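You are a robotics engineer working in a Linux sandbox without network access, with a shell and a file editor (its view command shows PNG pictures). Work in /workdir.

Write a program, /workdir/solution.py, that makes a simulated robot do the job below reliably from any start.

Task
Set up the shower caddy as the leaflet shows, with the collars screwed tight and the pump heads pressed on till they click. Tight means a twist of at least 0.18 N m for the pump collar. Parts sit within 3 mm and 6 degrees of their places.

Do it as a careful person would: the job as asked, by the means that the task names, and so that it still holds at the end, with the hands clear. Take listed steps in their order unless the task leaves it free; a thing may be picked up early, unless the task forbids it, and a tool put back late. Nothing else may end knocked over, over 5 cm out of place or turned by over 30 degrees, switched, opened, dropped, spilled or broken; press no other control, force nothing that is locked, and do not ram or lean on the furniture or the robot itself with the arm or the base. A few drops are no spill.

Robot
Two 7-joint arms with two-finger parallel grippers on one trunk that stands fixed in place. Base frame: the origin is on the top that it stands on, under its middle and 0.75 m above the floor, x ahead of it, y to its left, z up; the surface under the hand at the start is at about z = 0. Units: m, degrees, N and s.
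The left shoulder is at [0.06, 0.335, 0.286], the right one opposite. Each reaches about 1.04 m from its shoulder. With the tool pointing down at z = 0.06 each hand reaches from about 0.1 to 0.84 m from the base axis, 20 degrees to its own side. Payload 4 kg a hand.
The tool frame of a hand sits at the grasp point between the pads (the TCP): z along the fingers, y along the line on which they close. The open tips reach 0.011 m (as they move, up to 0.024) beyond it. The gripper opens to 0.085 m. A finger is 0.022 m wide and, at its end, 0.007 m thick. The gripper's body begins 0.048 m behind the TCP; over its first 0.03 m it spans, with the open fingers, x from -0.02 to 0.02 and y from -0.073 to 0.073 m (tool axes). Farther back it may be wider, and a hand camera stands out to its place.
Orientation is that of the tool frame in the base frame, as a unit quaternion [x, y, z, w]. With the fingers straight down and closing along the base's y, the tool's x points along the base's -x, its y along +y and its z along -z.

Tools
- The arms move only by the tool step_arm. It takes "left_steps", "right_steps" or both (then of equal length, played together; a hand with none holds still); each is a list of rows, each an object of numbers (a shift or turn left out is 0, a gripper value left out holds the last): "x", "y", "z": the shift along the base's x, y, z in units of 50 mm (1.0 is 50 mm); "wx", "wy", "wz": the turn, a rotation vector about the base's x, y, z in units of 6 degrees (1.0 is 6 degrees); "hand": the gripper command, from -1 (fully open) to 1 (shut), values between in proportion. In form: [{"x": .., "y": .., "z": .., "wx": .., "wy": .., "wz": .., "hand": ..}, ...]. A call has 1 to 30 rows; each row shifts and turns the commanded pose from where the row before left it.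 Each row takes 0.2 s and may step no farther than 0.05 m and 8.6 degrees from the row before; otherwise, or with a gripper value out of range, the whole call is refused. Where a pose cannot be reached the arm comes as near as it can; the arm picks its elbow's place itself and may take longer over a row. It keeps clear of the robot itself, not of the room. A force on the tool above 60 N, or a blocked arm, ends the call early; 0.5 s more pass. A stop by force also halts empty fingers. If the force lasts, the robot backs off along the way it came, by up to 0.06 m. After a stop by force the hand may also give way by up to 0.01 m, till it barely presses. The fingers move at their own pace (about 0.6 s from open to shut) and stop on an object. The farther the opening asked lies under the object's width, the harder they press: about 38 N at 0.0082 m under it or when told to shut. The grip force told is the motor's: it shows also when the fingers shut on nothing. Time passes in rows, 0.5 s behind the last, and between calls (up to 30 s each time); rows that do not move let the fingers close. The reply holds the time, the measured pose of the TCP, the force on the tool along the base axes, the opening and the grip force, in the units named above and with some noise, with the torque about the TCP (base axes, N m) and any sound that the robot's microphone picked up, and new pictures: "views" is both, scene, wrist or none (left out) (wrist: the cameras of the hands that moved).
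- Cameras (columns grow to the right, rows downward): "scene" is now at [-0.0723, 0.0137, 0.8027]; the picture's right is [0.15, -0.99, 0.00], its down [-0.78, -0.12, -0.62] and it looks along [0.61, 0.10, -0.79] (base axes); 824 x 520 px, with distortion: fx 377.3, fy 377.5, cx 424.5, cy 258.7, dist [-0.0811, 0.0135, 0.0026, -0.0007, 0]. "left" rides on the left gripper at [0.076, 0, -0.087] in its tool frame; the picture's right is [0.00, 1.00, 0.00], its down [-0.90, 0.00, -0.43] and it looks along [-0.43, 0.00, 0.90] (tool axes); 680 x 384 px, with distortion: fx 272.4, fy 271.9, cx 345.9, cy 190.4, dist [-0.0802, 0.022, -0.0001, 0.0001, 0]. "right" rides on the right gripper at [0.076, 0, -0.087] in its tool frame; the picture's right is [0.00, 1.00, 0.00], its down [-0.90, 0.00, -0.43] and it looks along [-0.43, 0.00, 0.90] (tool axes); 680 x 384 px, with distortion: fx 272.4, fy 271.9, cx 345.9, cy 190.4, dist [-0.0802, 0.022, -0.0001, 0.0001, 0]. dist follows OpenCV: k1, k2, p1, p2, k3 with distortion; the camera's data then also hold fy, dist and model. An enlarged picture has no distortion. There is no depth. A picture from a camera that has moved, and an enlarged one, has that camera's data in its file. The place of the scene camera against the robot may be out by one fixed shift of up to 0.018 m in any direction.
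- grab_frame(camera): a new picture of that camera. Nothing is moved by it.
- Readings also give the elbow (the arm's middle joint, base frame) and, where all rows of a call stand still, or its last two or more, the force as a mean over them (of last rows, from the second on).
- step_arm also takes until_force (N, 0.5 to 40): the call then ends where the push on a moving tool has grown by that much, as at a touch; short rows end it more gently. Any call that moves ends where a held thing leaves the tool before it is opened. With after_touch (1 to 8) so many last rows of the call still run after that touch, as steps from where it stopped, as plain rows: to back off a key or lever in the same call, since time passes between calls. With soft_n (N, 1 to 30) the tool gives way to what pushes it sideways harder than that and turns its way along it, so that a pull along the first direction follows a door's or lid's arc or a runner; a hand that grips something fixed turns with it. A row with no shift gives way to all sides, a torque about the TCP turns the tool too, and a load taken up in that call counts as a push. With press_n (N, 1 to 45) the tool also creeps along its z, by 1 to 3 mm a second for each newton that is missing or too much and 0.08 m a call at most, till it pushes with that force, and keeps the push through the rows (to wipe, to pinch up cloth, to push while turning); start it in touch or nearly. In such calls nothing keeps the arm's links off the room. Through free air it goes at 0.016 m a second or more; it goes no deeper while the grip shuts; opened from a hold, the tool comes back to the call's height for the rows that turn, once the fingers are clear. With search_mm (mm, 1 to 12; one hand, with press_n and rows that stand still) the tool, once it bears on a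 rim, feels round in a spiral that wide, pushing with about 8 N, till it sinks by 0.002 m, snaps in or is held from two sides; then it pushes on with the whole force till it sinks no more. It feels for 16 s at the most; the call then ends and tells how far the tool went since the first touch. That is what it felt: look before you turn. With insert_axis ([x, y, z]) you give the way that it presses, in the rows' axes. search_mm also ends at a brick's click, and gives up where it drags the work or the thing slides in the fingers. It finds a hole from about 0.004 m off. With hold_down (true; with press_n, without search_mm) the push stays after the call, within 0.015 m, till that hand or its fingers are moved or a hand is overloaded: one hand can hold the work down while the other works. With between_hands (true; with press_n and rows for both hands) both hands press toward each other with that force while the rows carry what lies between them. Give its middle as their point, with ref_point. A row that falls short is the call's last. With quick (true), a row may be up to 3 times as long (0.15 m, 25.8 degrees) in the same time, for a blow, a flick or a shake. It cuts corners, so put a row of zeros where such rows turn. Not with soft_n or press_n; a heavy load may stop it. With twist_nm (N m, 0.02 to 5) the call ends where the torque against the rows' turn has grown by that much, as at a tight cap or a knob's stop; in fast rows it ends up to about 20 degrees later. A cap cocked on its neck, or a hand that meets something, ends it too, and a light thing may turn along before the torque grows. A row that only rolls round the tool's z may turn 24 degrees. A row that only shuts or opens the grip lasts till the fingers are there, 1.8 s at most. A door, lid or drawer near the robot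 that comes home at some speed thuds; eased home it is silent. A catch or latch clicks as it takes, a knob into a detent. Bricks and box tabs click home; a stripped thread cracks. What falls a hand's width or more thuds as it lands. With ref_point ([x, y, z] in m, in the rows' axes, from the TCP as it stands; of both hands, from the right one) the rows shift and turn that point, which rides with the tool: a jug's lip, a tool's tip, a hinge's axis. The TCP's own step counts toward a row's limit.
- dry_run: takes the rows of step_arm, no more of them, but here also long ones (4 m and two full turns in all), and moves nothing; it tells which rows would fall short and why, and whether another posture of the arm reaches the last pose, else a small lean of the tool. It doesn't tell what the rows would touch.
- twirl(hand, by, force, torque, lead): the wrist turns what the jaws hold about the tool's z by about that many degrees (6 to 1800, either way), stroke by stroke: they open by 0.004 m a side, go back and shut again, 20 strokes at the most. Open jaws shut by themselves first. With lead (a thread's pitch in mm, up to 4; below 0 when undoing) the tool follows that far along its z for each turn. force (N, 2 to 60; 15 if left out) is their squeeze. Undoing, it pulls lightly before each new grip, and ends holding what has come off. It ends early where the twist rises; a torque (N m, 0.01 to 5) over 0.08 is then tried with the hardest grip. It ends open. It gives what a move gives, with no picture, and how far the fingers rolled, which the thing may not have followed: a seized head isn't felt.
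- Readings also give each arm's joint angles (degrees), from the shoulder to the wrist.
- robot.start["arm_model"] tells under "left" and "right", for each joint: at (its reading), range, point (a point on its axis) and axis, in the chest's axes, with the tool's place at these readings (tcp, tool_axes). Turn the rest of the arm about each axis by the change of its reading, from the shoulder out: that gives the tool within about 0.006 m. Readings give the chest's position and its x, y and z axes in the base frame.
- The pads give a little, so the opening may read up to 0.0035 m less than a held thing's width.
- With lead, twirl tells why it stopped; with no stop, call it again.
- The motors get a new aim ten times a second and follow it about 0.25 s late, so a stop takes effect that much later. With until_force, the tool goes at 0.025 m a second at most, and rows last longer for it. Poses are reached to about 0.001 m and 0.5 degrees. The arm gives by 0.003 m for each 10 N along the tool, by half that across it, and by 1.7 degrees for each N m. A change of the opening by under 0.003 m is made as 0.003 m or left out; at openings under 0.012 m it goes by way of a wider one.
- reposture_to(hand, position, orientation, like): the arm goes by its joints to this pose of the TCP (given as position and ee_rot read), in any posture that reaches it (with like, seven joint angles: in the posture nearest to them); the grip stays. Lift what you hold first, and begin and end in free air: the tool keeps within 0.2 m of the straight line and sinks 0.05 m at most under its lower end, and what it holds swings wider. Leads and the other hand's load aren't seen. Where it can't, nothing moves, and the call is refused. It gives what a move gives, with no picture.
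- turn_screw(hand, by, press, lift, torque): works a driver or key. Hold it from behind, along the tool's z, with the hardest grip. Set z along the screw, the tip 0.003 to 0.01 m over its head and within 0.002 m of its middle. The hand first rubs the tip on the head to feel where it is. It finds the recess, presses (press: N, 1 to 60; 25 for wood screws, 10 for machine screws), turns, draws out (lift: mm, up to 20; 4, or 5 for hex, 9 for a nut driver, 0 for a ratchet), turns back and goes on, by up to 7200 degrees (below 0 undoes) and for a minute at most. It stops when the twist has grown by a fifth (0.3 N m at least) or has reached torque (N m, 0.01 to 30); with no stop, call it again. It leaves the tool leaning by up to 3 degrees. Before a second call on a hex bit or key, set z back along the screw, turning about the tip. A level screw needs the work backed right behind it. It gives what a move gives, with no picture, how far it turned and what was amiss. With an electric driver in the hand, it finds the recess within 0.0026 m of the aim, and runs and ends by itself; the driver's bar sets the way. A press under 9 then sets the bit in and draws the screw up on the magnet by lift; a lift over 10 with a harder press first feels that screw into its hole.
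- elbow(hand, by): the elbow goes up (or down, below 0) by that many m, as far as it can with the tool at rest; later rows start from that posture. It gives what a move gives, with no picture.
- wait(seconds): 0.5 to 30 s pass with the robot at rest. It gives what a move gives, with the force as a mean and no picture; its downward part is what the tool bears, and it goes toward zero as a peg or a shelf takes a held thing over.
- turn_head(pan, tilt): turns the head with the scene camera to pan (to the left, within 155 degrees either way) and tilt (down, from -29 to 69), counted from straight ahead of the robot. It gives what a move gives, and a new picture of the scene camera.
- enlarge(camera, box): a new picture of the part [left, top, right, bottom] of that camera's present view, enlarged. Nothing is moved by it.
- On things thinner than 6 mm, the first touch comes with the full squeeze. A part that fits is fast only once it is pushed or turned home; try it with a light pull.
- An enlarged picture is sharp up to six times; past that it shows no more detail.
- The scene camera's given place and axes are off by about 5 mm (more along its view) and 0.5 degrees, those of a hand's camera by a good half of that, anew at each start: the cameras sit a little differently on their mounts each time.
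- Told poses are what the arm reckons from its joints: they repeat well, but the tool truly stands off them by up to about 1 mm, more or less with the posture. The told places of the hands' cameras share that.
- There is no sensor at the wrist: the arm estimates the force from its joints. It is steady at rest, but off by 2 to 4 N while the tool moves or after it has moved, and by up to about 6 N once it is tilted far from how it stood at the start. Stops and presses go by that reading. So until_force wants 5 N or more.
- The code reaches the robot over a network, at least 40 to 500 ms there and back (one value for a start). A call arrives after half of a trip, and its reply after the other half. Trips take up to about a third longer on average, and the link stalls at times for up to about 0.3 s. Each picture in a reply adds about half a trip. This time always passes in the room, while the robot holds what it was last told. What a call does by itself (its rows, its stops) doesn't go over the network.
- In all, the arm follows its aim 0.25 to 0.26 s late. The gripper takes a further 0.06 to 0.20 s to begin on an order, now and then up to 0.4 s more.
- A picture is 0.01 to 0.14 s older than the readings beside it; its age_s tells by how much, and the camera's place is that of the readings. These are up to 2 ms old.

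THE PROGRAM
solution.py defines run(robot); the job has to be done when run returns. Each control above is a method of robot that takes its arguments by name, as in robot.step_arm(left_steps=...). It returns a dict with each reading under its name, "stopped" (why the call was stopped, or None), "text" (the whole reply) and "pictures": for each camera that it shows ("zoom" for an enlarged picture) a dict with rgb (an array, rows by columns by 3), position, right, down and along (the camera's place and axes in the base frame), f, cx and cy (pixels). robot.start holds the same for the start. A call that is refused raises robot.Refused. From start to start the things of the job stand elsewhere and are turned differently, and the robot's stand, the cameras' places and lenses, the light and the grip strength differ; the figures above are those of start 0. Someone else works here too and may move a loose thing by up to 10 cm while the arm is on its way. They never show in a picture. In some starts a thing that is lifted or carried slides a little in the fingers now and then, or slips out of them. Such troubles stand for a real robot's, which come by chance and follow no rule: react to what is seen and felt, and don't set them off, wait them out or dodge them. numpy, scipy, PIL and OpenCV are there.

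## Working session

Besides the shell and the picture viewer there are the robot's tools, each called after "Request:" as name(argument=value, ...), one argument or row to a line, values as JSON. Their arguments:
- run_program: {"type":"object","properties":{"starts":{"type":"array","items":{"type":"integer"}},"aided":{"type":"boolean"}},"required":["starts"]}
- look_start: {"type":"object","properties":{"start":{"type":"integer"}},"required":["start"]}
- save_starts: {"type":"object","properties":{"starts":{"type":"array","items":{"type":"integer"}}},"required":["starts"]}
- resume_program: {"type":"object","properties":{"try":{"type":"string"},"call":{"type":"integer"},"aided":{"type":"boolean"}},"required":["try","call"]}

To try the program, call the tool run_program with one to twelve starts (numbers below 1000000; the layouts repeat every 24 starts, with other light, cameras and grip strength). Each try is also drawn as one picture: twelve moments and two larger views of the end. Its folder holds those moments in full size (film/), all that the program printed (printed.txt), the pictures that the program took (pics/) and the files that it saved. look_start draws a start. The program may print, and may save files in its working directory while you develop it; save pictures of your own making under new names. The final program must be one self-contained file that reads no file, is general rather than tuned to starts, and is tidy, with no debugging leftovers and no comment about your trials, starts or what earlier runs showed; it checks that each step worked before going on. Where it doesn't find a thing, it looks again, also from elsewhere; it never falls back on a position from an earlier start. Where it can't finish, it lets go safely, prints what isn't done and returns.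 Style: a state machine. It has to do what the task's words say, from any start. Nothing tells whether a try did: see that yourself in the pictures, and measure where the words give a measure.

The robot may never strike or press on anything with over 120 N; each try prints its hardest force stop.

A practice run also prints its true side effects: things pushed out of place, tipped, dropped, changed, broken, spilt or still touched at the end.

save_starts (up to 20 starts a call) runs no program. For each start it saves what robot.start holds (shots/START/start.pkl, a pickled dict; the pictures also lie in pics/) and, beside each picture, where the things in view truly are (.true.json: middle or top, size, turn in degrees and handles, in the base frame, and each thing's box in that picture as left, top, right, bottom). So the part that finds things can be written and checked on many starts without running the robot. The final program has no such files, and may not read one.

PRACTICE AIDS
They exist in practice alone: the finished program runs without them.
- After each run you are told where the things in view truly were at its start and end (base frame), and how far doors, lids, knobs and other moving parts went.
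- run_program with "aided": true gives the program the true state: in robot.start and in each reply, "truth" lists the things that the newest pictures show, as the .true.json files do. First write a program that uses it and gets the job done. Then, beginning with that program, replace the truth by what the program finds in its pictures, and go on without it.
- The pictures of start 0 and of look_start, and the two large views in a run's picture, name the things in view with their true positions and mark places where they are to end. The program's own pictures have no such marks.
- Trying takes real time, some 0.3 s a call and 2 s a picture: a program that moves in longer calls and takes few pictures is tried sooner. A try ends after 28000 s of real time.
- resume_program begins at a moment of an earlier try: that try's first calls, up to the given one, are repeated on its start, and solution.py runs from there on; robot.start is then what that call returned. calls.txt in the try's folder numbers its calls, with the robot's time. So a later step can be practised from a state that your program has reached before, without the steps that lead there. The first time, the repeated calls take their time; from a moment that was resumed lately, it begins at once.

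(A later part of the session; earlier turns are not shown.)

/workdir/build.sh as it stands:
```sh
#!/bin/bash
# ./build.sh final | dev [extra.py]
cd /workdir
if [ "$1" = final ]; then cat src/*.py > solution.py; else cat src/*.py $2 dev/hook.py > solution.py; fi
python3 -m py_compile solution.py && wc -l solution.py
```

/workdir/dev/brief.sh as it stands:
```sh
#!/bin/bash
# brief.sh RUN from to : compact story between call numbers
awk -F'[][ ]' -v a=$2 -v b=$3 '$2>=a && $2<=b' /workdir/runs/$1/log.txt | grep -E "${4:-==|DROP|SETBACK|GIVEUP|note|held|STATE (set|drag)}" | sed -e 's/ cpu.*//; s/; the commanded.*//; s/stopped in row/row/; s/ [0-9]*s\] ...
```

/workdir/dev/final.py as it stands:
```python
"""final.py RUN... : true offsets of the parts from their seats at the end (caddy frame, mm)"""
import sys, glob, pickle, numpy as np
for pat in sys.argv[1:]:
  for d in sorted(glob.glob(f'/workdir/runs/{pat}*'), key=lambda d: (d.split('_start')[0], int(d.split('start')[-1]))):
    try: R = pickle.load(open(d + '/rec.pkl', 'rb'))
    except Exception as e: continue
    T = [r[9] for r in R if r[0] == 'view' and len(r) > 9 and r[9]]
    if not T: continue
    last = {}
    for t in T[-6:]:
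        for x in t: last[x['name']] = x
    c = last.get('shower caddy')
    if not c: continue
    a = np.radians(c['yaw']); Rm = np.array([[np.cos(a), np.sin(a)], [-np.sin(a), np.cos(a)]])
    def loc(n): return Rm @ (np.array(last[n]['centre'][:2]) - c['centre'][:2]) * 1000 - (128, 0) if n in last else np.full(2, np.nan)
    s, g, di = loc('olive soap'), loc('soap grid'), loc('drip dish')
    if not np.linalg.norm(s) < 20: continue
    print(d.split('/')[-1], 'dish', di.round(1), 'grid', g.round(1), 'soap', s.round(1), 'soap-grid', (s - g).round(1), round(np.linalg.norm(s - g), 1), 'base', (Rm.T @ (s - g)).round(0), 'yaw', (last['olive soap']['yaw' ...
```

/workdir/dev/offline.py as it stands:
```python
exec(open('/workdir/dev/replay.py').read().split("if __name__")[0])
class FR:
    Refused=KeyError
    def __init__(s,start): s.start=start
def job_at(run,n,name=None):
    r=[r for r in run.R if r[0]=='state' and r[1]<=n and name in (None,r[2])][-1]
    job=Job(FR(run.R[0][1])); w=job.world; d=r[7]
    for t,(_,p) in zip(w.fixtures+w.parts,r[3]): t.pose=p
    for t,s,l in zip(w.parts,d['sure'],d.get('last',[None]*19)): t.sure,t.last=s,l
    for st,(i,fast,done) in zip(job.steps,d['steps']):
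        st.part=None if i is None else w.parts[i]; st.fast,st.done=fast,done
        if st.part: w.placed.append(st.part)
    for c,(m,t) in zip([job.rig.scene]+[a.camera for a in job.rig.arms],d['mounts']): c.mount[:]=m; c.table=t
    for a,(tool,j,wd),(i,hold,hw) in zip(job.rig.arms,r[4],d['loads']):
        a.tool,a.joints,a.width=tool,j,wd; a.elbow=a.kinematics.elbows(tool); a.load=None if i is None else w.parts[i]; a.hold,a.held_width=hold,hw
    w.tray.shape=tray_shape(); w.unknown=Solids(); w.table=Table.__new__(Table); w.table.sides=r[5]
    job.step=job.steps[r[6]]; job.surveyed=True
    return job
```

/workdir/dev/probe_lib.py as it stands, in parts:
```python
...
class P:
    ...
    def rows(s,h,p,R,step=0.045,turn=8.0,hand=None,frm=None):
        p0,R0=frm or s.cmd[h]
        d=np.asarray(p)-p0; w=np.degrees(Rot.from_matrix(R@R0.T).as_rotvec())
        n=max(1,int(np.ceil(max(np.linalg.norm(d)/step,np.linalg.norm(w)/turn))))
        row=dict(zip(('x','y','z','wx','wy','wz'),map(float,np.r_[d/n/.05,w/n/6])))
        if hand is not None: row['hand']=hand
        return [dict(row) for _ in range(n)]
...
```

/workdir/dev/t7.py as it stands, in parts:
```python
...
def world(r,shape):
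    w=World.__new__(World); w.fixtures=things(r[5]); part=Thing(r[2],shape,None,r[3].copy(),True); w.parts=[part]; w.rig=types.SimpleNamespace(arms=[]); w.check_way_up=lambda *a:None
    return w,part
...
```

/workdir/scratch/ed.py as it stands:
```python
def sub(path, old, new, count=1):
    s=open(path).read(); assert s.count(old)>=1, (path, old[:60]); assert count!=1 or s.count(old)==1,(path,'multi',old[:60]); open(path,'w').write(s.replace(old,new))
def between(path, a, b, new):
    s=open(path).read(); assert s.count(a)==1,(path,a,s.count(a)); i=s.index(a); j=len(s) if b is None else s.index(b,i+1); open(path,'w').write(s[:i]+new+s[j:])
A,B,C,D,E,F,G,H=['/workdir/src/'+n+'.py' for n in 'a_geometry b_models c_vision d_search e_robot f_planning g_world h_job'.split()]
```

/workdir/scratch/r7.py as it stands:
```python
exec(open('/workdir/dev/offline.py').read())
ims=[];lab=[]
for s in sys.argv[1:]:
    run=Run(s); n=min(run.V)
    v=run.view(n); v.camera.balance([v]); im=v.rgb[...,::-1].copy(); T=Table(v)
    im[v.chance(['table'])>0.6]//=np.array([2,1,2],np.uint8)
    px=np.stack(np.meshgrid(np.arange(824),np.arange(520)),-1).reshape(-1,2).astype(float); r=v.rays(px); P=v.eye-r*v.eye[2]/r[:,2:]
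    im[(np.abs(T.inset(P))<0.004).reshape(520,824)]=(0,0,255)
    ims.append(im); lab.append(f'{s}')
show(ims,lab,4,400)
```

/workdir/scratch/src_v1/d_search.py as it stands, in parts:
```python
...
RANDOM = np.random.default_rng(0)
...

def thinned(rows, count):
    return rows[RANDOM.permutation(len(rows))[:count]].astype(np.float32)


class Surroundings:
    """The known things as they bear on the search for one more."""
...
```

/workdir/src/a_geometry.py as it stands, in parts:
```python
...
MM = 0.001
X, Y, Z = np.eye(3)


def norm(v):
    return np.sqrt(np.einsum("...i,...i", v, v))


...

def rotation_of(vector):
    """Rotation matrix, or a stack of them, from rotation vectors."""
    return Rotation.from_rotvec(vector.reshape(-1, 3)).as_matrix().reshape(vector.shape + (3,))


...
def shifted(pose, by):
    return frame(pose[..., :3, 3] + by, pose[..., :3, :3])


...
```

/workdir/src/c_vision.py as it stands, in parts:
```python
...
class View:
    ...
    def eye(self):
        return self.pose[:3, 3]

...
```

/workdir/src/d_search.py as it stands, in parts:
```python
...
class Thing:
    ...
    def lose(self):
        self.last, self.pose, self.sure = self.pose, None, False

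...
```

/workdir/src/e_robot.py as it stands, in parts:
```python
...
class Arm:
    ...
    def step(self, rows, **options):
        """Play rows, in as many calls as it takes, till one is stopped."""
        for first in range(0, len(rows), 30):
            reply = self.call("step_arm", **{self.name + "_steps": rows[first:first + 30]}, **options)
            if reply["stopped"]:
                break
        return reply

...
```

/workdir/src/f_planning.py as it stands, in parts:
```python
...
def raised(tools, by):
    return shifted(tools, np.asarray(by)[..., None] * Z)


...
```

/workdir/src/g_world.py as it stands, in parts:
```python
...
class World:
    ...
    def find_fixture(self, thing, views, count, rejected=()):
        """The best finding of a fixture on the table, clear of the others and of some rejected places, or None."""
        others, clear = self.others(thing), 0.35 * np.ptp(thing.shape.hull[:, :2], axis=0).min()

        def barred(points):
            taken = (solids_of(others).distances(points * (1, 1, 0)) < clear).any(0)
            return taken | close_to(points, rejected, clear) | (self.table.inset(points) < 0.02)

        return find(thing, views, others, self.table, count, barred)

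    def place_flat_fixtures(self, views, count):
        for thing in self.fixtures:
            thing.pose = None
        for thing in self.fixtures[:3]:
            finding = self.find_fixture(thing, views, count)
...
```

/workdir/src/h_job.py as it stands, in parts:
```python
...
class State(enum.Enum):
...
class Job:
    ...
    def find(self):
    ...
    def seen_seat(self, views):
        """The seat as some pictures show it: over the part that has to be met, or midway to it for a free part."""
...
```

```bash
cd /workdir/scratch && cat > e1.py <<'EOF'
from ed import *
sub(A,'X, Y, Z = np.eye(3)\n','X, Y, Z = np.eye(3)\nRANDOM = np.random.default_rng(0)\n')
sub(A,'def rotation_of(vector):','''def thinned(rows, count):
    return rows[RANDOM.permutation(len(rows))[:count]].astype(np.float32)


def rotation_of(vector):''')
sub(G,'''        return find(thing, views, others, self.table, count, barred)

    def place_flat_fixtures(self, views, count):
        for thing in self.fixtures:
            thing.pose = None
''','''        return find(thing, views, others, self.table, count, barred, [] if thing.last is None else [thing.last])

    def place_flat_fixtures(self, views, count):
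        for thing in self.fixtures:
            thing.lose()
''')
EOF
python3 e1.py; cd ..; cat src/h_job.py
```

```text
# -------------------------------------------------------------------- the job

POCKET_FLOOR = 8.0
THREAD = 9.2 * MM  # how far a collar sinks as it is screwed on
CLICK = 4.5 * MM  # how far a pump head sinks as it clicks on
TWIST = 0.33  # N m: well over what counts as tight
TRIES = 12  # setbacks that one step may have


class State(enum.Enum):
    SURVEY = enum.auto()  # find everything and correct the cameras
    CHOOSE = enum.auto()  # turn to the leaflet's next step
    FIND = enum.auto()  # make sure of a part for it
    PLAN = enum.auto()  # pick arm, grip and way
    DRAG = enum.auto()  # slide a part that no hand can take
    APPROACH = enum.auto()  # go to the part and see that it is there
    GRASP = enum.auto()
    CARRY = enum.auto()
    OFFER = enum.auto()  # hold the part out for the other hand
    ALIGN = enum.auto()  # measure the part in the fingers against its seat
    LOWER = enum.auto()
    PUSH = enum.auto()  # a pump head, till it clicks or slides in the fingers
    RELEASE = enum.auto()
    CENTRE = enum.auto()  # see that a part which nothing guides lies in the middle of its place
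    CHECK = enum.auto()  # see that the part sits
    TIGHTEN = enum.auto()  # a collar
    PRESS = enum.auto()  # a pump head that has not clicked, with the fingertips
    TURN = enum.auto()  # a pump head, till its nozzle points to the slots
    SET_DOWN = enum.auto()  # put a part on the table, to take it anew or to have it out of the way
    RECOVER = enum.auto()  # see what the hands still hold
    TAKE_STOCK = enum.auto()  # see what a mishap has moved, and where to
    INSPECT = enum.auto()  # look over the whole caddy
    FINISH = enum.auto()
    DONE = enum.auto()


@dataclass(eq=False)
class Step:
    """One line of the leaflet, for one part."""
    kind: Kind
    seat: np.ndarray  # in the caddy's frame
    entry: float  # from this far above the place where it is let go, the part goes straight down
    slack: float  # it has gone in once it is this near to that place
    guide: "Step" = None  # the earlier step whose part it has to meet
    drop: float = 0.0  # how far above its seat it is let go
    fastening: State = None  # what brings it down from there, if it does not fall by itself
    free: bool = False  # its seat has no rim
    part: Thing = None  # once one sits there
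    fast: bool = False  # screwed tight or clicked on
    done: bool = False
    tries: int = 0

    @property
    def rest(self):
        """Where its part should be once it is let go, in the caddy's frame."""
        return raised(self.seat, self.drop if self.fastening and not self.fast else 0)


def leaflet_steps():
    kinds = make_kinds()
    bottles = [Step(kinds[colour + " bottle"], at(x, ROW_Y, POCKET_FLOOR), 0.031, 0.010)
               for colour, x in zip(ORDER, BOTTLE_X)]
    tubes = [Step(kinds["tube"], bottle.seat @ at(z=111.4), 0.108, 0.008, bottle) for bottle in bottles]
    collars = [Step(kinds["collar"], bottle.seat @ at(z=97.5), 0.048, 0.004, bottle, THREAD, State.TIGHTEN)
               for bottle in bottles]
    heads = [Step(kinds["head"], bottle.seat @ at(z=136.5, yaw=-90), 0.0145, 0.0049, bottle, CLICK, State.PRESS)
             for bottle in bottles]
    plates = [Step(kinds[colour + " plate"], at(x, SLOT_Y, 18), 0.016, 0.004, drop=0.005)
              for colour, x in zip(ORDER, BOTTLE_X)]
    dish = Step(kinds["dish"], at(DISH_X, 0, 22), 0.017, 0.004)
    grid = Step(kinds["grid"], dish.seat @ at(z=15), 0.016, 0.004, dish)
    soap = Step(kinds["soap"], grid.seat @ at(z=15), 0.012, 0.012, grid, free=True)
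    brush = Step(kinds["brush"], at(BRUSH_X, ROW_Y, POCKET_FLOOR), 0.031, 0.010)
    return bottles + tubes + collars + heads + plates + [dish, grid, soap, brush]


class Job:
    """The state machine. Each state is the method of its name, which returns the next state or raises a Setback."""

    def __init__(self, robot):
        self.rig, self.steps = Rig(robot), leaflet_steps()
        self.world = World(self.rig, [Thing(step.kind.name, step.kind.shape) for step in self.steps])
        self.kinds, self.step = {step.kind.name: step.kind for step in self.steps}, self.steps[0]
        self.part = self.move = self.slide = None
        self.given = None  # the station at which a hand holds the part out
        self.target = None  # the pose at which the part is let go
        self.fumbles = 0  # setbacks since a part was last taken
        self.surveyed = self.inspected = self.disturbed = self.given_up = False

    @property
    def holder(self):
        return next((arm for arm in self.rig.arms if arm.load), None)

    @property
    def loose_parts(self):
        held = [arm.load for arm in self.rig.arms]
        return [part for part in self.world.parts if part not in self.world.placed and part not in held]

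    @property
    def seat(self):
        return self.world.caddy.pose @ self.step.seat

    @property
    def resting_pose(self):
        return self.world.caddy.pose @ self.step.rest

    def covered(self, step):
        """Whether a later step's part already sits on this one's."""
        return any(other.part and norm((other.seat - step.seat)[:2, 3]) < MM
                   for other in self.steps[self.steps.index(step) + 1:])

    def after(self, setback):
        """The state that follows a setback."""
        print(f"{self.step.kind.name}: {setback}")
        self.step.tries += 1
        self.fumbles += 1
        if self.step.tries > TRIES + 3:
            return State.DONE
        self.given_up, self.inspected = self.step.tries > TRIES, False
        self.disturbed |= isinstance(setback, Mishap) or self.step.tries % 3 == 0
        return State.RECOVER if self.surveyed else State.FINISH if self.given_up else State.SURVEY

    def survey(self):
        for arm in self.rig.arms:
            arm.straight(raised(arm.tool, 0.40 - arm.tool[2, 3]))
        for arm in self.rig.arms:
            arm.reposture(arm.home)
        self.world.survey_fixtures()
        self.world.survey_parts()
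        self.surveyed = True
        return State.CHOOSE

    def choose(self):
        open_steps = [step for step in self.steps if not step.done]
        if not open_steps:
            return State.FINISH if self.inspected else State.INSPECT
        self.step = open_steps[0]
        return State.CHECK if self.step.part else State.FIND

    def seek(self, part):
        seats = [self.world.caddy.pose @ step.rest for step in self.steps if step.kind.name == part.name and not step.part]
        return self.world.seek(part, seats)

    def find(self):
        step = self.step
        loose = [part for part in self.loose_parts if part.name == step.kind.name]
        if not any(part.sure for part in loose):
            if not self.seek(min(loose, key=lambda part: (part.pose is None, part.last is None))):
                raise Setback("it is not to be found")
        for part in loose:
            if part.sure and not step.free and self.verdict(part.pose):
                step.part = part
                self.world.placed.append(part)
                return State.CHECK
        return State.PLAN

    def held_station(self):
        """The station at which the holding arm now is."""
        arm = self.holder
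        return in_air(arm, Grip(inverse(arm.hold), arm.width, 0).measured(arm.load.shape), arm.tool)

    def moves_in_hand(self, poses, entry):
        """Plans that bring the held part to one of some poses."""
        take, part = self.held_station(), self.holder.load
        leaves = Stations(self.world.space(take.arm, part), [take.grip], poses, entry, 0.008)
        return [Plan(leave.cost, part, take.grip.tool, take, leave) for leave in leaves.each_pose()]

    def in_the_way(self):
        """The loose parts that lie where the step's part has to go in."""
        step = self.step
        sweep = apply(raised(self.seat, np.linspace(0, step.drop + step.entry, 8)), step.kind.shape.cloud).reshape(-1, 3)
        return [part for part in self.loose_parts if part.sure and part.solids.distances(sweep).min() < 2 * MM]

    def plan(self):
        step, kind, arms, holder, blockers = self.step, self.step.kind, self.rig.arms, self.holder, self.in_the_way()
        if holder and (blockers or holder.load.name != kind.name):
            return State.SET_DOWN
        parts = [holder.load] if holder else blockers or [p for p in self.loose_parts if p.sure and p.name == kind.name]
        wanted = [part for part in parts if part.name == kind.name and len(blockers) < 2]
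        goals, whim = raised(self.seat, step.drop) @ kind.symmetries, 0.3 * step.tries
        spaces = {part: {arm: self.world.space(arm, part) for arm in arms} for part in parts}
        takes, leaves = {}, {}
        for part, arm in itertools.product(parts, arms):
            takes[part, arm] = self.kinds[part.name].takes(spaces[part][arm], part.pose)
            leaves[part, arm] = Stations(spaces[part][arm], kind.grips, goals, step.entry, 0.008)

        def each_take(part):
            return [self.held_station()] if holder else [take for arm in arms for take in takes[part, arm].each_grip()]

        def direct():
            if holder:
                return self.moves_in_hand(goals, step.entry)
            return heapq.merge(*(transfers(part, takes[part, arm], leaves[part, arm], whim, 0.3 * arm.parked)
                                 for part, arm in itertools.product(wanted, arms)))

        def by_both_hands():
            for part in wanted:
                last = [leave for arm in arms for leave in leaves[part, arm].each_grip()]
                yield from hand_overs(part, kind, each_take(part), last, spaces[part], whim)

        def by_the_table():
            yield from sorted(Plan(take.cost + whim * RANDOM.exponential(), part, inverse(part.pose) @ take.tool, take)
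                              for part in parts if not holder for take in each_take(part))

        for move in itertools.chain(*(itertools.islice(way(), 25) for way in (direct, by_both_hands, by_the_table))):
            if rehearse(move, spaces[move.part]):
                self.move, self.part = move, move.part
                return State.CARRY if holder else State.APPROACH
        if holder:
            return State.SET_DOWN
        for self.part in parts:
            self.slide = next(drags(self.part, self.kinds[self.part.name], spaces[self.part], self.world.table), None)
            if self.slide:
                return State.DRAG
        for part in parts:
            part.sure = False
        raise Setback("there is no way to move it")

    def confirm(self, arm):
        """See that the part is still where it was, and measure its pose."""
        part, world = self.part, self.world
        world.views = self.rig.stereo(arm, dome(part.middle, 1.2 * part.shape.radius + 0.01))
        flat = not self.holder and np.abs(part.pose[2, :3]).max() > 0.9999
        doubt = (2, 2, 0.3, 0.5, 0.5, 3) if flat else (2, 2, 1, 2, 2, 3)
        finding = world.sight(part, world.views, doubt, ringed(part.pose, 4 * MM), np.eye(3))
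        if finding.fits:
            part.pose = finding.pose
            world.check_way_up(part, world.views)
        elif not self.holder:
            part.lose()
            raise Mishap("it is not where it was")

    def drag(self):
        (arm, first, last), part = self.slide, self.part
        if not self.world.travel(arm, raised(first, 0.025), SHUT, tries=200):
            raise Setback("there is no way to it")
        self.confirm(arm)
        part.sure, self.world.views = False, []
        if arm.feel(raised(first, -0.016), -Z):
            shift = (last - first)[:3, 3]
            arm.step(as_rows(arm.tool, paced(arm.tool, shifted(arm.tool, shift), stride=0.004)),
                     press_n=10, insert_axis=[0, 0, -1])
            part.pose = shifted(part.pose, (arm.tool - first)[:3, 3] * (1, 1, 0))
        arm.straight(raised(arm.tool, 0.028), 0.015)
        part.last = part.pose
        raise Mishap("it had to be slid along")

    def approach(self):
        move = self.move
        if not self.world.travel(move.arm, backed(self.part.pose @ move.grasp, move.take.back), move.take.opening, 200):
            raise Setback("there is no way to it")
        self.confirm(move.arm)
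        return State.GRASP

    def grasp(self):
        move, part, giver = self.move, self.part, self.holder
        arm, take, tool = move.arm, move.take, part.pose @ move.grasp
        self.world.views = []
        met = arm.feel(tool, tool[:3, 2], force=8) and arm.error(tool) > 0.004
        if not met and not giver and take.grip.depth < 4 * MM:  # a flat thing: the fingertips go down to what it lies on
            arm.feel(raised(tool, -0.005), -Z)
        if not met:
            arm.grip(0)
        if met or not -4.5 * MM < arm.width - take.grip.width < 2.5 * MM:
            arm.grip(take.opening)
            arm.straight(backed(tool, take.back), 0.015)
            part.sure = bool(giver)
            raise Setback("the fingers met something on the way" if met else "the fingers missed it")
        planned = inverse(move.grasp)  # the pads centre the part and square it; the rest stays as it was
        arm.load, arm.hold = part, nudged(planned, difference(inverse(arm.tool) @ part.pose, planned) * (1, 0, 1, 0, 1, 0))
        arm.held_width, self.fumbles, self.inspected = arm.width, 0, False
        if giver:
            self.let_go(giver, self.given)
            self.world.park(giver)
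        else:
            arm.straight(raised(arm.tool, take.rise), 0.015)
        return State.CARRY if move.leave else State.SET_DOWN

    def let_go(self, arm, station):
        arm.load = None
        arm.grip(station.opening)
        arm.straight(backed(arm.tool, station.back), 0.02)
        self.world.views = []

    def carry(self):
        move, arm = self.move, self.move.arm
        if not self.world.travel(arm, raised(move.goal @ inverse(arm.hold), move.leave.rise), tries=200):
            raise Setback("there is no way to carry it")
        return State.OFFER if move.then else State.ALIGN

    def offer(self):
        arm, part = self.move.arm, self.part
        views = self.rig.stereo(arm, dome(part.middle, 1.2 * part.shape.radius + 0.01))
        self.world.sight_load(arm, views, self.step.kind.wobble, self.fumbles > 0)
        self.given, self.move = self.move.leave, self.move.then
        return State.APPROACH

    def seen_seat(self, views):
        """The seat as some pictures show it: over the part that has to be met, or midway to it for a free part."""
        step, world = self.step, self.world
        world.track_caddy(views)
        if not step.guide:
            return self.seat
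        guide = world.sight(step.guide.part, views, (1, 1, 0.3, 0.1, 0.1, 0.5))
        if guide.seen > 0.3 and guide.colour < -0.2 and not guide.fits:
            raise Mishap("the part that it goes on is not in its place")
        return shifted(self.seat, (guide.pose - step.guide.part.pose)[:3, 3] * (1, 1, 0) / (2 if step.free else 1))

    def align(self):
        arm, step, part, world = self.move.arm, self.step, self.part, self.world
        symmetry = inverse(raised(self.seat, step.drop)) @ self.move.goal
        for wary in (self.fumbles > 0, False, False):
            views = self.rig.stereo(arm, np.vstack([apply(part.pose, part.shape.hull),
                                                    dome(apply(self.seat, part.shape.middle), part.shape.radius + 0.025)]))
            if world.sight_load(arm, views, step.kind.wobble, wary).support < 0.25:
                raise Setback("it does not show in the fingers as it should")
            self.target = raised(self.seen_seat(views[:1]), step.drop) @ symmetry
            tool = self.target @ inverse(arm.hold)
            if arm.error(raised(tool, step.entry)) < 4 * MM:
                break
            space = world.space(arm, part)
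            if space.room(raised(tool, np.linspace(step.slack / 2, step.entry, 4)), arm.width) < 0.3:
                raise Setback("it has slid too far in the fingers")
            arm.straight(raised(tool, step.entry), 0.01)
        return State.LOWER

    @property
    def height(self):
        """How far the held part still is above the place where it is let go."""
        return (self.part.pose - self.target)[2, 3]

    def lower(self):
        arm, step, tool = self.move.arm, self.step, self.target @ inverse(self.move.arm.hold)
        arm.heard = ""
        if not arm.feel(raised(tool, step.entry - 0.005), -Z):
            arm.feel(raised(tool, -0.003), -Z)
        if self.height > step.slack and arm.has_load:
            arm.push_down(10, 1, slant=0, search_mm=4)
            arm.ease(slant=0)
        arm.check_load()
        if step.fastening is State.PRESS:
            return State.PUSH
        if self.height > step.slack:
            arm.straight(raised(arm.tool, step.entry - self.height), 0.015)
            raise Setback("it does not go in")
        return State.RELEASE

    def push(self):
        arm = self.move.arm
        for force in range(18, 43, 4):
            if "snap" not in arm.heard and self.height > -CLICK - 2 * MM:
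                arm.push_down(force, 1)
        self.step.fast = "snap" in arm.heard
        arm.ease()
        return State.RELEASE

    def release(self):
        self.step.part = self.part
        self.world.placed.append(self.part)
        self.part.pose = self.resting_pose
        self.let_go(self.move.arm, self.move.leave)
        return State.CENTRE if self.step.free else State.CHECK

    def centre(self):
        step, part, world = self.step, self.step.part, self.world
        for _ in range(2):
            world.look(part.middle, 0.085, 0.2, (10, 22), [self.move.arm], variety=3, ignore=[part])
        seat = self.seen_seat(world.views)
        finding = world.sight(part, world.views, (2, 2, 0.3, 0.3, 0.3, 3), ringed(part.pose, 3 * MM))
        if not finding.fits or norm((finding.pose - seat)[:2, 3]) < min(1.2 + 0.2 * step.tries, 2) * MM:
            return State.CHECK
        world.placed.remove(part)
        part.pose, step.part = finding.pose, None
        raise Setback("it is off the middle")

    def verdict(self, pose):
        """The state that follows if the step's part is at this pose; None if it is out of its place."""
        step, off = self.step, inverse(self.seat) @ pose
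        if step.kind.sits(pose, self.seat) and (step.fast or not step.fastening):
            return State.CHOOSE
        leaning = angle_between(off[:3, 2], Z) > (14 if step.fastening is State.PRESS else 6)
        if not step.fastening or leaning or norm(off[:2, 3]) > 4 * MM or not -3 * MM < off[2, 3] < step.drop + 5 * MM:
            return None
        if step.fastening is State.PRESS and step.fast and abs(heading(off[:3, 0])) > 3:
            return State.TURN
        return step.fastening

    def check(self):
        step, part, world = self.step, self.step.part, self.world
        part.pose = self.resting_pose
        middle, radius = part.middle, 1.2 * part.shape.radius + 0.02
        arm = min(self.rig.arms, key=lambda arm: norm(arm.tool[:3, 3] - middle))
        if norm(arm.tool[:3, 3] - middle) < 0.15:
            world.views.append(self.rig.shoot(arm, dome(middle, radius)))
        else:
            world.look(middle, radius, 0.25, (10, 22, 33, 45), ignore=[part])
        world.views.append(self.rig.glance(dome(middle, radius)))
        starts = [part.pose @ at(yaw=yaw) for yaw in (range(-24, 25, 6) if step.fastening is State.PRESS else [0])]
        finding = world.sight(part, world.views[-2:], (1.5, 1.5, 1.5, 3, 3, 3), starts)
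        state = self.verdict(finding.pose) if finding.fits else None
        if state is (step.fastening if step.fastening and not step.fast else State.CHOOSE):
            part.pose = finding.pose
        else:
            world.examine(part)
            found, part.pose = part.pose, self.resting_pose
            world.track_caddy(world.views[-3:-1] + [self.rig.glance(dome(world.caddy.middle, 0.19))])
            part.pose = found
            state = self.verdict(part.pose) if part.sure else None
        if state is not State.CHOOSE and (step.fast or self.covered(step)):
            step.tries += 1
            if not state or step.tries > TRIES / 2:
                print(f"{part.name}: it can't be taken out again, but does not seem to sit quite right")
                state = State.CHOOSE
        if not state:
            world.placed.remove(part)
            part.last, step.part = self.resting_pose, None
            raise (Setback if part.sure else Mishap)("it does not sit in its place")
        if state is State.CHOOSE:
            part.pose, part.sure, step.done = self.seat, True, True
        return state

    def reach_over(self, place, depth, count, opening):
        """Bring the handier hand over a place, in one of count turns; gives it and its pose with the tips at depth."""
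        tools = backed(place @ yawed(count) @ frame(rotation=DOWN), tip_reach(opening) - depth)
        options = [(cost + abs(arm.kinematics.solve(tool)[0][6]) / 100 + 3 * arm.error(tool), arm, tool)
                   for arm in self.rig.arms for tool, cost in zip(tools, posture_cost(arm.kinematics, tools))]
        for _, arm, tool in sorted(options, key=lambda option: option[0])[:8]:
            if self.world.travel(arm, raised(tool, 0.05 if opening > SHUT else 0.02), opening):
                self.world.views, arm.heard = [], ""
                return arm, tool
        raise Setback("there is no way to get at it")

    def tighten(self):
        step, opening = self.step, 0.05
        arm, tool = self.reach_over(raised(self.seat, 0.012), 0, 24, opening)
        if not arm.feel(tool, -Z, force=8):
            for by in [-540] * step.fast + [720] * 3:  # one that is fast too high up is undone first
                text = arm.call("twirl", hand=arm.name, by=by, force=20, torque=TWIST, lead=3 if by > 0 else -3)["text"]
                step.fast = by > 0 and "rose to the torque" in text
                arm.grip(opening)
                if step.fast:
                    break
                arm.straight(frame(tool[:3, 3], arm.tool[:3, :3]))
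        arm.straight(raised(arm.tool, 0.05), 0.015)
        if not step.fast:
            raise Setback("it does not get tight")
        return State.CHECK

    def press(self):
        step = self.step
        arm, tool = self.reach_over(raised(self.seat, HEAD_TOP + CLICK), 0, 12, SHUT)
        if arm.feel(raised(tool, -CLICK - 0.003), -Z):
            for force in (30, 45, 45):
                if "snap" not in arm.heard:
                    arm.push_down(force, 2)
            step.fast = step.fast or "snap" in arm.heard or (tool - arm.tool)[2, 3] > CLICK - MM
            arm.ease()
        arm.step(as_rows(arm.tool, paced(arm.tool, raised(arm.tool, 0.01), stride=0.004)))
        arm.straight(raised(tool, 0.018), 0.01, opening=0.04)
        if not step.fast:
            raise Setback("it does not click")
        return State.CHECK

    def turn(self):
        yaw, opening = heading((inverse(self.seat) @ self.step.part.pose)[:3, 0]), 0.04
        arm, tool = self.reach_over(raised(self.seat, HEAD_TOP) @ at(yaw=yaw), 0.012, 2, opening)
        if not arm.feel(tool, -Z, force=8):
            arm.grip(0)
            arm.step(as_rows(arm.tool, paced(arm.tool, arm.tool @ at(yaw=yaw))) + [{}, {}])
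            arm.grip(opening)
        arm.straight(raised(arm.tool, 0.025), 0.015)
        return State.CHECK

    def set_down(self):
        arm, part, world = self.holder, self.holder.load, self.world
        places = list(resting_places(part, world.table, world.obstacles(part)))
        for fall, poses in itertools.product((0, 0.012, 0.03), places):
            for move in self.moves_in_hand(raised(poses, fall), 0.02)[:3]:
                if world.travel(arm, move.leave.above):
                    arm.feel(raised(move.leave.tool, -0.005), -Z)
                    self.let_go(arm, move.leave)
                    part.last, part.sure = part.pose, False
                    raise Mishap("it had to be put down")
        raise Setback("there is no place to put it down")

    def recover(self):
        for arm in self.rig.arms:
            if arm.load:
                arm.grip(0)
                if not arm.has_load:
                    arm.load.lose()
                    arm.load, self.disturbed = None, True
        if self.holder:
            self.world.park(self.rig.other(self.holder))
            if self.given_up or self.fumbles > 3:
                return State.SET_DOWN
        if self.given_up:
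            return State.FINISH
        return State.TAKE_STOCK if self.disturbed else State.PLAN if self.holder else State.CHOOSE

    def doubt_placed_parts(self):
        """Reopen the steps whose parts the latest pictures do not show in their seats."""
        for step in self.steps:
            if step.done and not self.covered(step):
                finding = self.world.sight(step.part, self.world.views, (1.5, 1.5, 1.5, 2, 2, 2))
                step.done = finding.seen < 0.3 or finding.fits and step.kind.sits(finding.pose, step.part.pose)

    def take_stock(self):
        world = self.world
        world.review()
        self.doubt_placed_parts()
        for part in self.loose_parts:
            finding = part.sure and world.sight(part, world.views, (2, 2, 1, 2, 2, 3))
            if finding and finding.seen > 0.3 and not finding.fits:
                part.last, part.sure = part.pose, False
        for part in sorted(self.loose_parts, key=lambda part: -part.shape.radius):
            if not part.sure and part.last is not None:
                self.seek(part)
        self.disturbed = False
        return State.PLAN if self.holder else State.CHOOSE

    def inspect(self):
        world = self.world
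        world.views = []
        for _ in range(3):
            world.look(world.caddy.middle + 0.04 * Z, 0.19, 0.36, (22, 33, 45), ignore=[world.caddy, *world.placed])
        world.track_caddy(world.views)
        self.doubt_placed_parts()
        self.inspected = True
        return State.CHOOSE

    def finish(self):
        self.world.park_both()
        return State.DONE


def run(robot):
    job, state = Job(robot), State.SURVEY
    while state is not State.DONE:
        try:
            state = getattr(job, state.name.lower())()
        except (Setback, robot.Refused, ValueError) as setback:
            state = job.after(setback)
    undone = [step.kind.name for step in job.steps if not step.done]
    print("not done: " + ", ".join(undone) if undone else "the caddy is set up")
```

```bash
cd /workdir && export OMP_NUM_THREADS=1 OPENBLAS_NUM_THREADS=1 && ./build.sh dev && sed -i 's/v.camera.balance(\[v\])/v.camera.balance([v],RANDOM.uniform((0.1,-0.55,0),(0.7,0.55,0),(6000,3)))/' scratch/r7.py && python3 scratch/r7.py 023_start47 029_start55 && python3 dev/final.py 029 && dev/brief.sh 029_start58 0 9999 "soap|SETBACK" 210 | tail -32
```

```text
2936 solution.py
029_start58 dish [ 0.3 -0.5] grid [ 0.1 -1.5] soap [-1.1 -2.3] soap-grid [-1.2 -0.8] 1.4 base [1. 1.] yaw 0.0
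029_start65 dish [0.1 1.9] grid [1.  2.3] soap [-0.5  0.6] soap-grid [-1.5 -1.6] 2.2 base [2. 1.] yaw 1.0
029_start66 dish [ 0.4 -1.7] grid [ 0.2 -0.7] soap [ 0.2 -0.7] soap-grid [0. 0.] 0.0 base [0. 0.] yaw 0.0
029_start72 dish [0.3 0.1] grid [0.3 0.1] soap [1.2 0.4] soap-grid [0.9 0.4] 1.0 base [ 1. -0.] yaw 0.0
[40] note soap [770.0,-134.2,12.0] y-48.1 t0.0 p0.52 c0.75 s4.05 TRUE[1.0,0.2,-0.0] t0 y132.0
[170] SETBACK collar in approach : it is not where it was
[174] sight soap #[172,173,174] d[-1.3,0.4,-0.5] r[-2.8,1.8,-2.4] p0.70 (0.66:0.8/0.00:0.0/0.68:1.1) c0.62 TRUE[2.0,-0.8,0.5] t0 y132.0
[450] == soap right cost 0.5 lean 7 w 44 from [770.0,-134.2,12.0] y-48.1 t0.0
[455] sight soap #[454,455] d[0.4,0.2,-0.3] r[0.1,0.1,-0.3] p0.61 (0.59:1.2/0.58:1.0) c0.75 TRUE[0.6,-0.0,0.3] t0 y132.0
[464] held soap #[463,464] firm p0.76 loose p0.77 [0.1,-0.1,0.1] [-0.1,0.6,-0.2] firm (0.73:1.0/0.72:0.5) TRUE[0.1,0.9,0.9] t1 y-169.0
[472] sight soap #[470,472] d[0.1,2.1,-0.6] r[0.0,0.0,0.3] p0.80 (0.79:1.2/0.77:1.2) c0.91 TRUE[-0.2,0.4,0.6] t0 y-169.0
[472] SETBACK soap in centre : it is off the middle
[472] == soap right cost 0.5 lean 7 w 44 from [380.2,-58.4,51.4] y-168.9 t0.0
[475] sight soap #[474,475] d[0.1,-0.2,-0.2] r[0.2,0.1,0.1] p0.85 (0.84:1.2/0.80:1.0) c0.85 TRUE[-0.4,0.6,0.8] t0 y-169.0
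[481] held soap #[480,481] firm p0.83 loose p0.83 [-0.3,-0.2,-0.2] [0.1,0.0,0.1] firm (0.79:0.9/0.79:0.7) TRUE[0.2,0.9,1.2] t1 y-169.0
[490] sight soap #[488,490] d[-0.8,2.3,0.1] r[-0.0,0.0,0.2] p0.75 (0.80:1.2/0.65:1.2) c0.90 TRUE[0.2,0.7,-0.1] t0 y-169.0
[490] SETBACK soap in centre : it is off the middle
[490] == soap right cost 0.4 lean 0 w 44 from [379.8,-58.7,52.1] y-169.4 t0.0
[493] sight soap #[492,493] d[-0.3,-0.3,-0.3] r[0.2,0.1,0.1] p0.85 (0.84:1.2/0.80:0.8) c0.87 TRUE[0.5,1.0,0.2] t0 y-169.0
[499] held soap #[498,499] firm p0.78 loose p0.80 [0.2,-0.3,0.6] [0.4,0.5,-0.2] firm (0.77:1.0/0.70:0.5) TRUE[0.0,0.9,0.5] t1 y-169.0
[508] sight soap #[506,508] d[-0.1,2.1,0.1] r[0.0,0.0,0.1] p0.78 (0.81:1.2/0.71:1.2) c0.91 TRUE[0.7,0.5,-0.1] t0 y-169.0
[510] sight soap #[509,510] d[0.7,1.5,-1.5] r[-0.9,0.7,-0.0] p0.86 (0.85:1.2/0.80:1.1) c0.92 TRUE[-0.3,1.1,1.5] t0 y-169.0
[534] sight soap #[530,532,534] d[0.2,2.0,0.1] r[1.7,-0.7,-0.1] p0.76 (0.64:1.2/0.74:1.2/0.81:1.2) c0.89 TRUE[1.0,0.6,-0.1] t0 y-169.0
```

```bash
cd /workdir/scratch && cat > e1.py <<'EOF'
from ed import *
sub(H,'''    done: bool = False
''','''    miss: np.ndarray = 0.0  # by how much it has come to rest beside where it was aimed
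    done: bool = False
''')
sub(H,'self.target = raised(self.seen_seat(views[:1]), step.drop) @ symmetry','self.target = shifted(self.seen_seat(views[:1]), step.drop * Z - step.miss) @ symmetry')
sub(H,'''        if not finding.fits or norm((finding.pose - seat)[:2, 3]) < min(1.2 + 0.2 * step.tries, 2) * MM:
            return State.CHECK
        world.placed.remove(part)
        part.pose, step.part = finding.pose, None
''','''        miss = (finding.pose - seat)[:3, 3] * (1, 1, 0)
        if not finding.fits or norm(miss) < min(1.2 + 0.2 * step.tries, 2) * MM:
            return State.CHECK
        world.placed.remove(part)
        part.pose, step.part, step.miss = finding.pose, None, np.clip(step.miss + 0.7 * miss, -2.5 * MM, 2.5 * MM)
''')
EOF
python3 e1.py; cd ..; grep -n "def shifted" -A4 src/a_geometry.py; ./build.sh dev
```

```text
68:def shifted(pose, by):
69-    return frame(pose[..., :3, 3] + by, pose[..., :3, :3])
70-
71-
72-def nudged(pose, twist):
2938 solution.py
```

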